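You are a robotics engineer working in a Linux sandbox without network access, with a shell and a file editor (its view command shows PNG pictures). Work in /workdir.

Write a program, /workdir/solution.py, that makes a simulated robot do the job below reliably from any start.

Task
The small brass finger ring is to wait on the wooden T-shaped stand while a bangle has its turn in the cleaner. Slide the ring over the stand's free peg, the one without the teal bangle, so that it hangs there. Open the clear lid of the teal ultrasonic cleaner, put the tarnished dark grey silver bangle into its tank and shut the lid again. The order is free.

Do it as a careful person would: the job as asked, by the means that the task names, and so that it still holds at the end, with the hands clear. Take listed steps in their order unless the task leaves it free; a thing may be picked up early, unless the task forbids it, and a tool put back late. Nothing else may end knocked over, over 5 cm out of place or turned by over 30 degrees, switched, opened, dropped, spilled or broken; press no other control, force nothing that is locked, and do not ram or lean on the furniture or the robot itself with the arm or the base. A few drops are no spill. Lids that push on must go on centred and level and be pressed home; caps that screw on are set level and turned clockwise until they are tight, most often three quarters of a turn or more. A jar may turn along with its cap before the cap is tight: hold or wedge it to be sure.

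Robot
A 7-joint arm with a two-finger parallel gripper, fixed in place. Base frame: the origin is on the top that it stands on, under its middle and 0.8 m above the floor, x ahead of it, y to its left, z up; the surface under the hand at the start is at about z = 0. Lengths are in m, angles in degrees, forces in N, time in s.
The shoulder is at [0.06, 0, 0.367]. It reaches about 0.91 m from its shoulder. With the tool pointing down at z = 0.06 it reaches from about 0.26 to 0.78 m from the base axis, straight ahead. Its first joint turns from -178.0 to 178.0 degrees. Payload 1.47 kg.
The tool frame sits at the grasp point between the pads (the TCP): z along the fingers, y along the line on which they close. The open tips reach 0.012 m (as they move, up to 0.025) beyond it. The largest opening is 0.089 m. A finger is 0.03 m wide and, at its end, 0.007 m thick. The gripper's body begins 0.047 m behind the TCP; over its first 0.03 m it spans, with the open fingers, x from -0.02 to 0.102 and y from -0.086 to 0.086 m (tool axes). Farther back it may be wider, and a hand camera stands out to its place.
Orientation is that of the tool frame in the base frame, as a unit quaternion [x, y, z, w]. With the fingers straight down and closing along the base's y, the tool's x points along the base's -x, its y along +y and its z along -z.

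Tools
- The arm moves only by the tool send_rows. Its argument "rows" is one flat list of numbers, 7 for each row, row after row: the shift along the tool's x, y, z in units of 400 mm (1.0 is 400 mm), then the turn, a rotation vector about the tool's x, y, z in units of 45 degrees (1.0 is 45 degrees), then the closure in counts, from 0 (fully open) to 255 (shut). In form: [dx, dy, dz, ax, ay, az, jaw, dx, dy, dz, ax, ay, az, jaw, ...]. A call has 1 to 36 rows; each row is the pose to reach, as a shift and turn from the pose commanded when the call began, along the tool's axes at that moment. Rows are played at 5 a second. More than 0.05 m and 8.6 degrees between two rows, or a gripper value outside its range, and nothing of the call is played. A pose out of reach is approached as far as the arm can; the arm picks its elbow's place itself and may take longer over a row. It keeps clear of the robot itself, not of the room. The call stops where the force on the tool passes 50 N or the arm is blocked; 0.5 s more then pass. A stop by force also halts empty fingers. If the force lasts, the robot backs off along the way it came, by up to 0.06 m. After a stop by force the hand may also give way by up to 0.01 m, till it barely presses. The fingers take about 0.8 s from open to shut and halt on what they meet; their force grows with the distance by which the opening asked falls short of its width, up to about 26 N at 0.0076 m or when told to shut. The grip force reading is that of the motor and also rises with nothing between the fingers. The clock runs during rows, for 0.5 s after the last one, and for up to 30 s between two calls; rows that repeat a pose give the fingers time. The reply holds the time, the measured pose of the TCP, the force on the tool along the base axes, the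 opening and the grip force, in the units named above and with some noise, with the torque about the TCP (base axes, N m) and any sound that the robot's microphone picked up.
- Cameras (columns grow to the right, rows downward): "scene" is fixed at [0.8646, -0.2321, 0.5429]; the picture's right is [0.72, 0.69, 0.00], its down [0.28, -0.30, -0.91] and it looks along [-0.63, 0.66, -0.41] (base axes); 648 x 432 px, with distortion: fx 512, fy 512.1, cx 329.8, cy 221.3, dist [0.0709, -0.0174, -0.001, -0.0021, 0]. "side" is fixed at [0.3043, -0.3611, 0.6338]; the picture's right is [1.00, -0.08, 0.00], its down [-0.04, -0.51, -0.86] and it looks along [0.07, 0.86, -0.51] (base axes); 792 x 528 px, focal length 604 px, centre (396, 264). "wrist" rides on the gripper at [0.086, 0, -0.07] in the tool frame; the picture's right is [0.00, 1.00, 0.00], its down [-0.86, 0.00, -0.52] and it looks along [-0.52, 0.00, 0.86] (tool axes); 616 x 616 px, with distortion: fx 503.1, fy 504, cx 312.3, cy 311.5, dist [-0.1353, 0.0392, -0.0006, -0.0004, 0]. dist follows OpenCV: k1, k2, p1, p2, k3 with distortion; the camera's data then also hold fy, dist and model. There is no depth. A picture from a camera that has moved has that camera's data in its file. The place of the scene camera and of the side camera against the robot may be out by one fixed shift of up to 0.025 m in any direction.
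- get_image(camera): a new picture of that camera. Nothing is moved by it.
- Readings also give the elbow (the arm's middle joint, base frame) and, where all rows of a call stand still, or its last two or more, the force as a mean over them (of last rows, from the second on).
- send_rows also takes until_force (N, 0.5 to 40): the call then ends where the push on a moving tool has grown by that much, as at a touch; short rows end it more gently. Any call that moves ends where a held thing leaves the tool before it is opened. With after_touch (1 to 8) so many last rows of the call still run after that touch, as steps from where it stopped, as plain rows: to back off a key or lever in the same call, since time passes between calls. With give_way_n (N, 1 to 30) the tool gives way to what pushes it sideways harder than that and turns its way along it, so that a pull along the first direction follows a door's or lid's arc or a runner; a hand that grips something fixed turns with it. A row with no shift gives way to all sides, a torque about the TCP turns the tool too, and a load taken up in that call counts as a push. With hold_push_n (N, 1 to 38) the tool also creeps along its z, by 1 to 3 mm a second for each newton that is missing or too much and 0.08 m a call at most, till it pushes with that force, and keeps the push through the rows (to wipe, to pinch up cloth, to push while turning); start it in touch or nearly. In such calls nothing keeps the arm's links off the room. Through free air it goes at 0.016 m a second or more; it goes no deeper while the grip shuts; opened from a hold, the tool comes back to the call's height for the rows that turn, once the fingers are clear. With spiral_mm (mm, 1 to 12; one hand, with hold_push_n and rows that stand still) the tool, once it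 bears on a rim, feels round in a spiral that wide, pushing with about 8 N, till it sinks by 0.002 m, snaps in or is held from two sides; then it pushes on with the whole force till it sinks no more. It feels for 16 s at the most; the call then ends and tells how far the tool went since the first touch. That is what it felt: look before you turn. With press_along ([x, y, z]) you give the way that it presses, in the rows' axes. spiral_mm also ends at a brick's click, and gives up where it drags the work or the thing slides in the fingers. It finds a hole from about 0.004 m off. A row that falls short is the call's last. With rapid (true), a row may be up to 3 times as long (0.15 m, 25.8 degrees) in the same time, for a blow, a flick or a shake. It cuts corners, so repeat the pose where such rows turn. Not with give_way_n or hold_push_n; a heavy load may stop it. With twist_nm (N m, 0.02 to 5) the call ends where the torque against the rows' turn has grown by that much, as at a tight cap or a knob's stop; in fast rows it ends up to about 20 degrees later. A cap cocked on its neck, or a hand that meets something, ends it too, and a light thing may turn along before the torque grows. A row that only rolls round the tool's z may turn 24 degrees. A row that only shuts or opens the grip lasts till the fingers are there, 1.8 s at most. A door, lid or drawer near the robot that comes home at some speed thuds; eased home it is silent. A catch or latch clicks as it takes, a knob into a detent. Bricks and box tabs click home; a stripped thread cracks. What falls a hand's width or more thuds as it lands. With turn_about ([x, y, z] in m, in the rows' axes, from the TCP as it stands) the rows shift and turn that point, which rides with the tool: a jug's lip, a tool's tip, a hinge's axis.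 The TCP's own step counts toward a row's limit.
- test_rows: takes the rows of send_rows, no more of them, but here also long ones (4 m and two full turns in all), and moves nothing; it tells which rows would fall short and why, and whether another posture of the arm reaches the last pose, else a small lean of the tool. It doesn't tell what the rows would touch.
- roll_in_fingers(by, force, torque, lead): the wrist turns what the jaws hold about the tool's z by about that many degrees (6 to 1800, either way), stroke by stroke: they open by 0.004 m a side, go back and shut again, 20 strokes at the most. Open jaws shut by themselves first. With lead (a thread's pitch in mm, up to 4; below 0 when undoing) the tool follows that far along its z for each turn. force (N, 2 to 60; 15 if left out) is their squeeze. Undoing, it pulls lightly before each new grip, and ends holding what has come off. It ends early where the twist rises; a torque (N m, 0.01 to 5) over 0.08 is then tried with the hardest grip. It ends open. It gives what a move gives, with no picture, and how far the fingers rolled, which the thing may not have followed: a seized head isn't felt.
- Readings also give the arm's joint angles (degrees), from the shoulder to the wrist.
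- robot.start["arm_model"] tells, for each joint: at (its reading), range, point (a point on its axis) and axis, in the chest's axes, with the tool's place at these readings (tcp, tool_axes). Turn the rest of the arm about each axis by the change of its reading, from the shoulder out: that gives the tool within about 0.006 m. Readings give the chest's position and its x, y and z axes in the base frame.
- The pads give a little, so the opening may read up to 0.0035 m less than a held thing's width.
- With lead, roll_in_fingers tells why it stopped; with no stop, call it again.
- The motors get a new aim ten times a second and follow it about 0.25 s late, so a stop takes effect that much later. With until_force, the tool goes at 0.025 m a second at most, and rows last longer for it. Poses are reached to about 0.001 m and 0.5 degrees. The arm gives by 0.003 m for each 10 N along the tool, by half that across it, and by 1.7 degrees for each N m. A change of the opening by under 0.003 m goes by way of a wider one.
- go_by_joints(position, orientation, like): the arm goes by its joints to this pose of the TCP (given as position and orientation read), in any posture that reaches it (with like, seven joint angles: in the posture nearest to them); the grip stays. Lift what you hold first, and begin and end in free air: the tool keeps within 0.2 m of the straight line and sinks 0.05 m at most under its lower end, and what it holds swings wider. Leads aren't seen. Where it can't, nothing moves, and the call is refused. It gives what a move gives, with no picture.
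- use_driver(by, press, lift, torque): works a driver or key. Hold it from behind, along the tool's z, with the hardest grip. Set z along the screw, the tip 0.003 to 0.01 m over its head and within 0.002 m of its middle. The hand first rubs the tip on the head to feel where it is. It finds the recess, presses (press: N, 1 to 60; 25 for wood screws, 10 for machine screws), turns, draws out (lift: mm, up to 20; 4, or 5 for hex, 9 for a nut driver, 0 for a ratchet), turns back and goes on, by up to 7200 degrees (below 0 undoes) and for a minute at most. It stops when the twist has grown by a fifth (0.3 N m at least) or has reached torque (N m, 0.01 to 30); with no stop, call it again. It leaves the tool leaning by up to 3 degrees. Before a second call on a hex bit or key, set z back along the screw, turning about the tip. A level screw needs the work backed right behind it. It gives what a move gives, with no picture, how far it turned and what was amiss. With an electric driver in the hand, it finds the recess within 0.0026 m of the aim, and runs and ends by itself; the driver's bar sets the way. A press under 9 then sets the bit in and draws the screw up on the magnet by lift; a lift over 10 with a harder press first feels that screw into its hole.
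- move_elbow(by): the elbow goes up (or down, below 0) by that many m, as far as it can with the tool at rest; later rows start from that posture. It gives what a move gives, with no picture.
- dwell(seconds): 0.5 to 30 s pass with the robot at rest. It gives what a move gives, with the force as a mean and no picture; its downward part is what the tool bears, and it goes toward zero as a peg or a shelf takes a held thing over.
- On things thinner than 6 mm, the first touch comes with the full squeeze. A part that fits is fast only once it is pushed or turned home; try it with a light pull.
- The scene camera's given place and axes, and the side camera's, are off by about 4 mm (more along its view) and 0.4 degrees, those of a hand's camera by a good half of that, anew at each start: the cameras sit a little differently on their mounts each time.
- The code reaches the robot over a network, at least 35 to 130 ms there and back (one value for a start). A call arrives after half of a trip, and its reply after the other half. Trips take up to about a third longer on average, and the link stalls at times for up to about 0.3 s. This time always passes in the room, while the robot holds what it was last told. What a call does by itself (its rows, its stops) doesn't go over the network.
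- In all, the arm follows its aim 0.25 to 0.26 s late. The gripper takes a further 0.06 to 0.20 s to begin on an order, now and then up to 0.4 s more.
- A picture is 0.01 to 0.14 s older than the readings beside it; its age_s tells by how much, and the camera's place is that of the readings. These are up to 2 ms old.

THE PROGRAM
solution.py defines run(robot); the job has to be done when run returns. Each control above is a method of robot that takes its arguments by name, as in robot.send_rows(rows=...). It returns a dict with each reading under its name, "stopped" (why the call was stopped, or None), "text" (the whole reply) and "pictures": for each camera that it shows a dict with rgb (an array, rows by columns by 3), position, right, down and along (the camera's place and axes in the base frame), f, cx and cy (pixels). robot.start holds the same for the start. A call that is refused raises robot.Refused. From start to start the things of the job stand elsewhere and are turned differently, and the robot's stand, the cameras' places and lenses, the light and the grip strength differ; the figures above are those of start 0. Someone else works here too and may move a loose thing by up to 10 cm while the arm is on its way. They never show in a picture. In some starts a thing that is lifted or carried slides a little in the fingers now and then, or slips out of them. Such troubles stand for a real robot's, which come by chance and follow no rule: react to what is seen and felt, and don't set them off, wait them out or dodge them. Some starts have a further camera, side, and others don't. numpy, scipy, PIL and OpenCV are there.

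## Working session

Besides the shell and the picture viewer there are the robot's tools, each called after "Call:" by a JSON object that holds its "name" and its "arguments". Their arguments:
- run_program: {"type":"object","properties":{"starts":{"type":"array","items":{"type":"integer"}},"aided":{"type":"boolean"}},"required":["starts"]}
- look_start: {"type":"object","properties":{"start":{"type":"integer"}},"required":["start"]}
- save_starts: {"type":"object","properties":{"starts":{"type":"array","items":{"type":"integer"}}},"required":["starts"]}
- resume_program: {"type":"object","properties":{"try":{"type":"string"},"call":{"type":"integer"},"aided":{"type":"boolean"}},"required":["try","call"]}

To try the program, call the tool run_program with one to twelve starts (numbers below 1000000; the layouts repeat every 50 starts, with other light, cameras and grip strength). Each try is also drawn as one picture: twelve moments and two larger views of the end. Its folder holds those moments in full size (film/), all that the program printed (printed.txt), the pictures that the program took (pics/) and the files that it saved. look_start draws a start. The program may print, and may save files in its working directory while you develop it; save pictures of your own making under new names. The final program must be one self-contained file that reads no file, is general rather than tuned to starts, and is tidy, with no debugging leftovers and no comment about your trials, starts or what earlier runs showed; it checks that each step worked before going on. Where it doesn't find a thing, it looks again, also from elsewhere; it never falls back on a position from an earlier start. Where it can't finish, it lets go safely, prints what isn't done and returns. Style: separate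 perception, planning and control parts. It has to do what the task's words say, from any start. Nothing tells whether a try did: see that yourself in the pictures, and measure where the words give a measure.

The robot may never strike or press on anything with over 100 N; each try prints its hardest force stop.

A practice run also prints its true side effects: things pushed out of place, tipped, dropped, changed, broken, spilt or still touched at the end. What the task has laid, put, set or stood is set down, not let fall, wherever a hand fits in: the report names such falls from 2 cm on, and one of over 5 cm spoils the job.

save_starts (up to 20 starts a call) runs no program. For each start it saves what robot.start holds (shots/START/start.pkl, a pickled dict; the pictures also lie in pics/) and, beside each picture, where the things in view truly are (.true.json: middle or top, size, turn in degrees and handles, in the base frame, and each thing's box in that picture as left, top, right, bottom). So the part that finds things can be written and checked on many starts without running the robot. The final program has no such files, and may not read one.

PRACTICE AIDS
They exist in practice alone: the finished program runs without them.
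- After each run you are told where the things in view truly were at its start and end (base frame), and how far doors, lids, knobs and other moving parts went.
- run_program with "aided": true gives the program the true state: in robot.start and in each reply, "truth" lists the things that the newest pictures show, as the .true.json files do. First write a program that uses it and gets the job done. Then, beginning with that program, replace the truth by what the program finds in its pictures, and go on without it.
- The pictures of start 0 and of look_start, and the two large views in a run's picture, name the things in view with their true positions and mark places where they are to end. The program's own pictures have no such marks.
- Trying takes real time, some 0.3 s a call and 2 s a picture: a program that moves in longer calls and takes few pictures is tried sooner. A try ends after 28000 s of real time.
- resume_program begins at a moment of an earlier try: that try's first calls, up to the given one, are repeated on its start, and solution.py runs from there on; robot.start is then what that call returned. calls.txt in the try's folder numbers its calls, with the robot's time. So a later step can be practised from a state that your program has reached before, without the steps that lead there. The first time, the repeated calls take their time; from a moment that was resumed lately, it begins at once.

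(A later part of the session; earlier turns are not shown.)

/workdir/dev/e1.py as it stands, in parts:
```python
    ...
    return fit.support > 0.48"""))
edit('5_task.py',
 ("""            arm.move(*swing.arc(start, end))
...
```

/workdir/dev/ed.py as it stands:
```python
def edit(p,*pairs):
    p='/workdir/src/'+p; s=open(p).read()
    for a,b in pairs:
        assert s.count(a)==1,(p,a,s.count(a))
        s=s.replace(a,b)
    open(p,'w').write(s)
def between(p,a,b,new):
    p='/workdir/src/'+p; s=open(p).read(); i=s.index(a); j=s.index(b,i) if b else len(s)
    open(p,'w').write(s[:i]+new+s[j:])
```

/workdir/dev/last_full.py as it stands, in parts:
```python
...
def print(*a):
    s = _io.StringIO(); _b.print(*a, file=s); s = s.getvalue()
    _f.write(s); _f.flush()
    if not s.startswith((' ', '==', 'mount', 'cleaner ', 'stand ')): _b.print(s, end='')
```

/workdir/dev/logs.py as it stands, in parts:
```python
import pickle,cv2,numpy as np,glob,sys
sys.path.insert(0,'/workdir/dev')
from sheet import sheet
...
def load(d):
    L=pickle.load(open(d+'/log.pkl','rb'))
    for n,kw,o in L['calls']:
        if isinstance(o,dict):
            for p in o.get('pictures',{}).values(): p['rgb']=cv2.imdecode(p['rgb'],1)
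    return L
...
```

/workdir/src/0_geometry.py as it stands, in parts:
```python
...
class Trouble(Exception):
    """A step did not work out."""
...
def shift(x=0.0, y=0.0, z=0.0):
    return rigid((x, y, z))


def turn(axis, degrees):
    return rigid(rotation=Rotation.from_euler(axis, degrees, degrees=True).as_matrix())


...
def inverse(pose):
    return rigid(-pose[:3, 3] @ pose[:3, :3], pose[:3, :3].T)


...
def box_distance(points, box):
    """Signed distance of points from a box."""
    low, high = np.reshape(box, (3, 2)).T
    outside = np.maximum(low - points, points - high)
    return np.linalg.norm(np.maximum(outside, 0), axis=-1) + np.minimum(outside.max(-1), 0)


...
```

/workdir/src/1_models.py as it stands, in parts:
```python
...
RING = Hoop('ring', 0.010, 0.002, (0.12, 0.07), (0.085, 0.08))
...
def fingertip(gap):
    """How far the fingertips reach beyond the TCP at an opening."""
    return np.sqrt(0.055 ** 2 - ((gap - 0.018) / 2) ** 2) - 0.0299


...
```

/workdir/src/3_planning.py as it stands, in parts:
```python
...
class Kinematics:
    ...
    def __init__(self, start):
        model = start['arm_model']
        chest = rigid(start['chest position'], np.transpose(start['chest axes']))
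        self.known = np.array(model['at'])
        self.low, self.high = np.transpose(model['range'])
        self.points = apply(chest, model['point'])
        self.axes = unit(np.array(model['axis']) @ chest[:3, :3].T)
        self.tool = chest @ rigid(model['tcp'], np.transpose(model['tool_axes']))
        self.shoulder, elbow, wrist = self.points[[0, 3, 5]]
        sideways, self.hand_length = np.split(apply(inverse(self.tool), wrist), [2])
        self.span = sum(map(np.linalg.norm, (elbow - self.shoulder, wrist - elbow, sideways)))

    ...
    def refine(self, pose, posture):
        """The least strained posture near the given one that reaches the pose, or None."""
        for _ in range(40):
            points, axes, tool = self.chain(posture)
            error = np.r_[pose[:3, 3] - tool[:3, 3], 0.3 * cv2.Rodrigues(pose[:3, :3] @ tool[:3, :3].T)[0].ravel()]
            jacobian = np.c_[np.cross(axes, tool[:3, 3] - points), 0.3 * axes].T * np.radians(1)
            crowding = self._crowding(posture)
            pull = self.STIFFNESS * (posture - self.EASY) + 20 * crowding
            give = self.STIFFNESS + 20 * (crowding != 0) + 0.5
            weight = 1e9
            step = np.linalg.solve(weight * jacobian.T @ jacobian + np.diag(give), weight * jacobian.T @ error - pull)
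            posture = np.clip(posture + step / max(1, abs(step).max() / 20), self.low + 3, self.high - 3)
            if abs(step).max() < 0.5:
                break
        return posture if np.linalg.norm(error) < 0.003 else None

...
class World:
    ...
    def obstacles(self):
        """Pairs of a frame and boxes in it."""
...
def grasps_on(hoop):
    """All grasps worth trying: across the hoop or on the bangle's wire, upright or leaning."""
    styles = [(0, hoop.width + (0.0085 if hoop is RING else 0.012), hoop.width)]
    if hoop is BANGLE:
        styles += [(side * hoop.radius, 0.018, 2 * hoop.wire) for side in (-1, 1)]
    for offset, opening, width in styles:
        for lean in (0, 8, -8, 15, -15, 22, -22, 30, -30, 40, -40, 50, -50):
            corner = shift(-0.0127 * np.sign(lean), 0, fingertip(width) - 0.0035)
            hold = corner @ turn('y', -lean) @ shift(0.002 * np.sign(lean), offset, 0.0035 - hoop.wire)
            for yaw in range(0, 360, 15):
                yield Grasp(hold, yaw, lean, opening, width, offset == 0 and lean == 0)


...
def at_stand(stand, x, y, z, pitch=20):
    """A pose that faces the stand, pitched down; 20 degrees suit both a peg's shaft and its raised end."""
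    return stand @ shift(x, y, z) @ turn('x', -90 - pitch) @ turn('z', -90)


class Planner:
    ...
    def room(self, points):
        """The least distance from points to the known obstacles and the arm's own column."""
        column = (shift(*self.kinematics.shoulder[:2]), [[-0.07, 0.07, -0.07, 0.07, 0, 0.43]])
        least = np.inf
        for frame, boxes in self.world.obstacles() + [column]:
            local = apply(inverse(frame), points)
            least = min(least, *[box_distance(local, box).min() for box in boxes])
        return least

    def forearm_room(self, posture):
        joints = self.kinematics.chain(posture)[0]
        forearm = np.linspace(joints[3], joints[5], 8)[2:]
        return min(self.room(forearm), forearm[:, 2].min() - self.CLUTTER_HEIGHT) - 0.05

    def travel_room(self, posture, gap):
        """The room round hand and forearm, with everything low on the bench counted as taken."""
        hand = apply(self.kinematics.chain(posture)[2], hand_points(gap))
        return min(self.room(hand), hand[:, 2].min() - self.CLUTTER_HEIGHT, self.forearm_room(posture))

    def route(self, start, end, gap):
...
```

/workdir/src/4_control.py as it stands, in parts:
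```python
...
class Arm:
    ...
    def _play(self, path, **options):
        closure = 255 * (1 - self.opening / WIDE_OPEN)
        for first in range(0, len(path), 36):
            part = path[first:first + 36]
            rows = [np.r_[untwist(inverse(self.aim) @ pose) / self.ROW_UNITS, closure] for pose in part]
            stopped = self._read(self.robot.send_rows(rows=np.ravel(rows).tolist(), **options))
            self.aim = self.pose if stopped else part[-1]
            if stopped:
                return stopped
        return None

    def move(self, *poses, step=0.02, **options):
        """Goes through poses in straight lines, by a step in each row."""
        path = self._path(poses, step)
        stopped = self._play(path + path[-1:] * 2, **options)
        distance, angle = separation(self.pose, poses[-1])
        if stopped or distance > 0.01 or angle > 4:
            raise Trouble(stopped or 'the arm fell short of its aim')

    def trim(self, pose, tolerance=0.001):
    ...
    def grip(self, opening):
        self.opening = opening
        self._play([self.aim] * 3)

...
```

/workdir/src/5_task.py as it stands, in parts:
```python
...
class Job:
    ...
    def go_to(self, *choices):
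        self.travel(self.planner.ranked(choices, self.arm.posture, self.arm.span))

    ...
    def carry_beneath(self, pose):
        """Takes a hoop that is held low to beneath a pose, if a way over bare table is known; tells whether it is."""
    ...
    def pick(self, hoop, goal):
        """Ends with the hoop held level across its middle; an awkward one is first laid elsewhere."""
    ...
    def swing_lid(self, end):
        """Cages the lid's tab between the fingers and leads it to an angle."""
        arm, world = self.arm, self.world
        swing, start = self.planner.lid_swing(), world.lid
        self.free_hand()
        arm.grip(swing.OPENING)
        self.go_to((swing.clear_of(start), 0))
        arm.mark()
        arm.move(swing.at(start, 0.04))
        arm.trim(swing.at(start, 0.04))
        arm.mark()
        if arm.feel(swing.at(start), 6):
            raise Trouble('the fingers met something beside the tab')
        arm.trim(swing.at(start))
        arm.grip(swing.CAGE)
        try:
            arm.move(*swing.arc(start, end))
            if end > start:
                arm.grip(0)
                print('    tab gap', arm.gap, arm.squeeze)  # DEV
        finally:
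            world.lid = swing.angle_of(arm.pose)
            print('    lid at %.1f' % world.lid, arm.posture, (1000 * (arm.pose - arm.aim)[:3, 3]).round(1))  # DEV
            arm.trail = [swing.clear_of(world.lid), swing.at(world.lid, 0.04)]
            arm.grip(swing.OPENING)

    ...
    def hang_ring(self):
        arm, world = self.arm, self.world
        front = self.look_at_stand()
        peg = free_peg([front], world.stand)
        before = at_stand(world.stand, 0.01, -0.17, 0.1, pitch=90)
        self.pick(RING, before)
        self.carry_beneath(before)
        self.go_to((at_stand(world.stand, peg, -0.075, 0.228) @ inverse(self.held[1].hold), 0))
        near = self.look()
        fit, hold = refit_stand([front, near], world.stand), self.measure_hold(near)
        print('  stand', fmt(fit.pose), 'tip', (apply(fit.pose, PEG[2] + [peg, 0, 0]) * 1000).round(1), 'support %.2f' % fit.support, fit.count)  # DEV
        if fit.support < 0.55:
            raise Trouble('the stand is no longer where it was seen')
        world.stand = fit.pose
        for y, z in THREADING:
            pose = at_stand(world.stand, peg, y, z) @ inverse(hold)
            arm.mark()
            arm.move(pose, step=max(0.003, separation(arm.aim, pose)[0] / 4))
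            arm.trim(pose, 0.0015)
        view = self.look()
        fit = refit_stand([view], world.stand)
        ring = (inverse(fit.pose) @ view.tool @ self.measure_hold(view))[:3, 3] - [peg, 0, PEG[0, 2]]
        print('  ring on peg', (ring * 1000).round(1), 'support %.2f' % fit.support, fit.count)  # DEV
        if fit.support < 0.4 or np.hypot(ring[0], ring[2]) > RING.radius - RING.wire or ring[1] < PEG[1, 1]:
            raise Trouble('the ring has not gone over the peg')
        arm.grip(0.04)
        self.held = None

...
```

```bash
cd /workdir/dev && cat > e2.py <<'E'
from ed import *
edit('3_planning.py',
("""            corner = shift(-0.0127 * np.sign(lean), 0, fingertip(width) - 0.0035)
            hold = corner @ turn('y', -lean) @ shift(0.002 * np.sign(lean), offset, 0.0035 - hoop.wire)
""","""            corner = shift(-0.015 * np.sign(lean), 0, fingertip(width))
            hold = corner @ turn('y', -lean) @ shift(0.0008 * np.sign(lean), offset, -hoop.wire)
"""),
("self.low + 3, self.high - 3)","self.low + 1, self.high - 1)"),
("""        \"\"\"The least distance from points to the known obstacles and the arm's own column.\"\"\"
        column = (shift(*self.kinematics.shoulder[:2]), [[-0.07, 0.07, -0.07, 0.07, 0, 0.43]])
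        least = np.inf
        for frame, boxes in self.world.obstacles() + [column]:
""","""        \"\"\"The least distance from points to the known obstacles.\"\"\"
        least = np.inf
        for frame, boxes in self.world.obstacles():
"""),
("""        return min(self.room(hand), hand[:, 2].min() - self.CLUTTER_HEIGHT, self.forearm_room(posture))
""","""        column = box_distance(hand - self.kinematics.shoulder, [-0.07, 0.07, -0.07, 0.07, -1, 0.07]).min()
        return min(self.room(hand), hand[:, 2].min() - self.CLUTTER_HEIGHT, column, self.forearm_room(posture))
"""))
edit('4_control.py',
("""        if stopped or distance > 0.01 or angle > 4:
            raise""","""        if stopped or distance > 0.01 or angle > 4:
            self.aim = self.pose
            raise"""))
edit('5_task.py',
("""                arm.grip(0)
                print('    tab gap', arm.gap, arm.squeeze)  # DEV
""","""                arm.grip(0)
                if arm.gap < 0.002:
                    raise Trouble('the tab has not come along')
"""),
("""        self.pick(RING, before)
        self.carry_beneath(before)
        self.go_to((at_stand(world.stand, peg, -0.075, 0.228) @ inverse(self.held[1].hold), 0))
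""","""        self.pick(RING, before)
        self.carry_beneath(before)
        self.go_to((at_stand(world.stand, 0.01, -0.16, 0.228) @ inverse(self.held[1].hold), 0))
        arm.move(at_stand(world.stand, peg, -0.075, 0.228) @ inverse(self.held[1].hold), step=0.012)
"""))
E
python e2.py && ./build.sh && python - <<'E'
import sys; sys.path.insert(0,'/workdir/dev')
from logs import *
L=load('/workdir/runs/018_start23')
for k,(n,kw,o) in enumerate(L['calls'][15:28]):
    if isinstance(o,dict) and n=='send_rows': print(k+16,o['position'],repr(o['stopped']),[l for l in o['text'].split('\n') if ':' not in l[:25] or 'row' in l])
E
```

```text
21 [0.2747, 0.0407, 0.1647] None ["joints allow a turn about the tool's z of: [160.0, -200.0]"]
22 [0.2652, 0.041, 0.1638] None ["joints allow a turn about the tool's z of: [130.0, -200.0]"]
23 [0.255, 0.0402, 0.1648] None ["joints allow a turn about the tool's z of: [20.0, -150.0]"]
24 [0.2567, 0.0406, 0.1543] None ["out of reach, approached as far as the arm can: row 1 (row 1: the arm would meet the robot's body; short by 0.008 m and 0.0 degrees)", "joints allow a turn about the tool's z of: [0.0, -140.0]"]
25 [0.2566, 0.0406, 0.1544] None ["out of reach, approached as far as the arm can: row 1 (row 1: the arm would meet the robot's body; short by 0.011 m and 0.0 degrees)", "joints allow a turn about the tool's z of: [0.0, -140.0]"]
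26 [0.2567, 0.0406, 0.1545] None ["out of reach, approached as far as the arm can: row 1 (row 1: the arm would meet the robot's body; short by 0.01 m and 0.0 degrees)", "joints allow a turn about the tool's z of: [0.0, -140.0]"]
27 [0.2771, 0.0412, 0.1246] None ["joints allow a turn about the tool's z of: [30.0, -200.0]"]
28 [0.2669, 0.0408, 0.1247] None ["joints allow a turn about the tool's z of: [0.0, -200.0]"]
```

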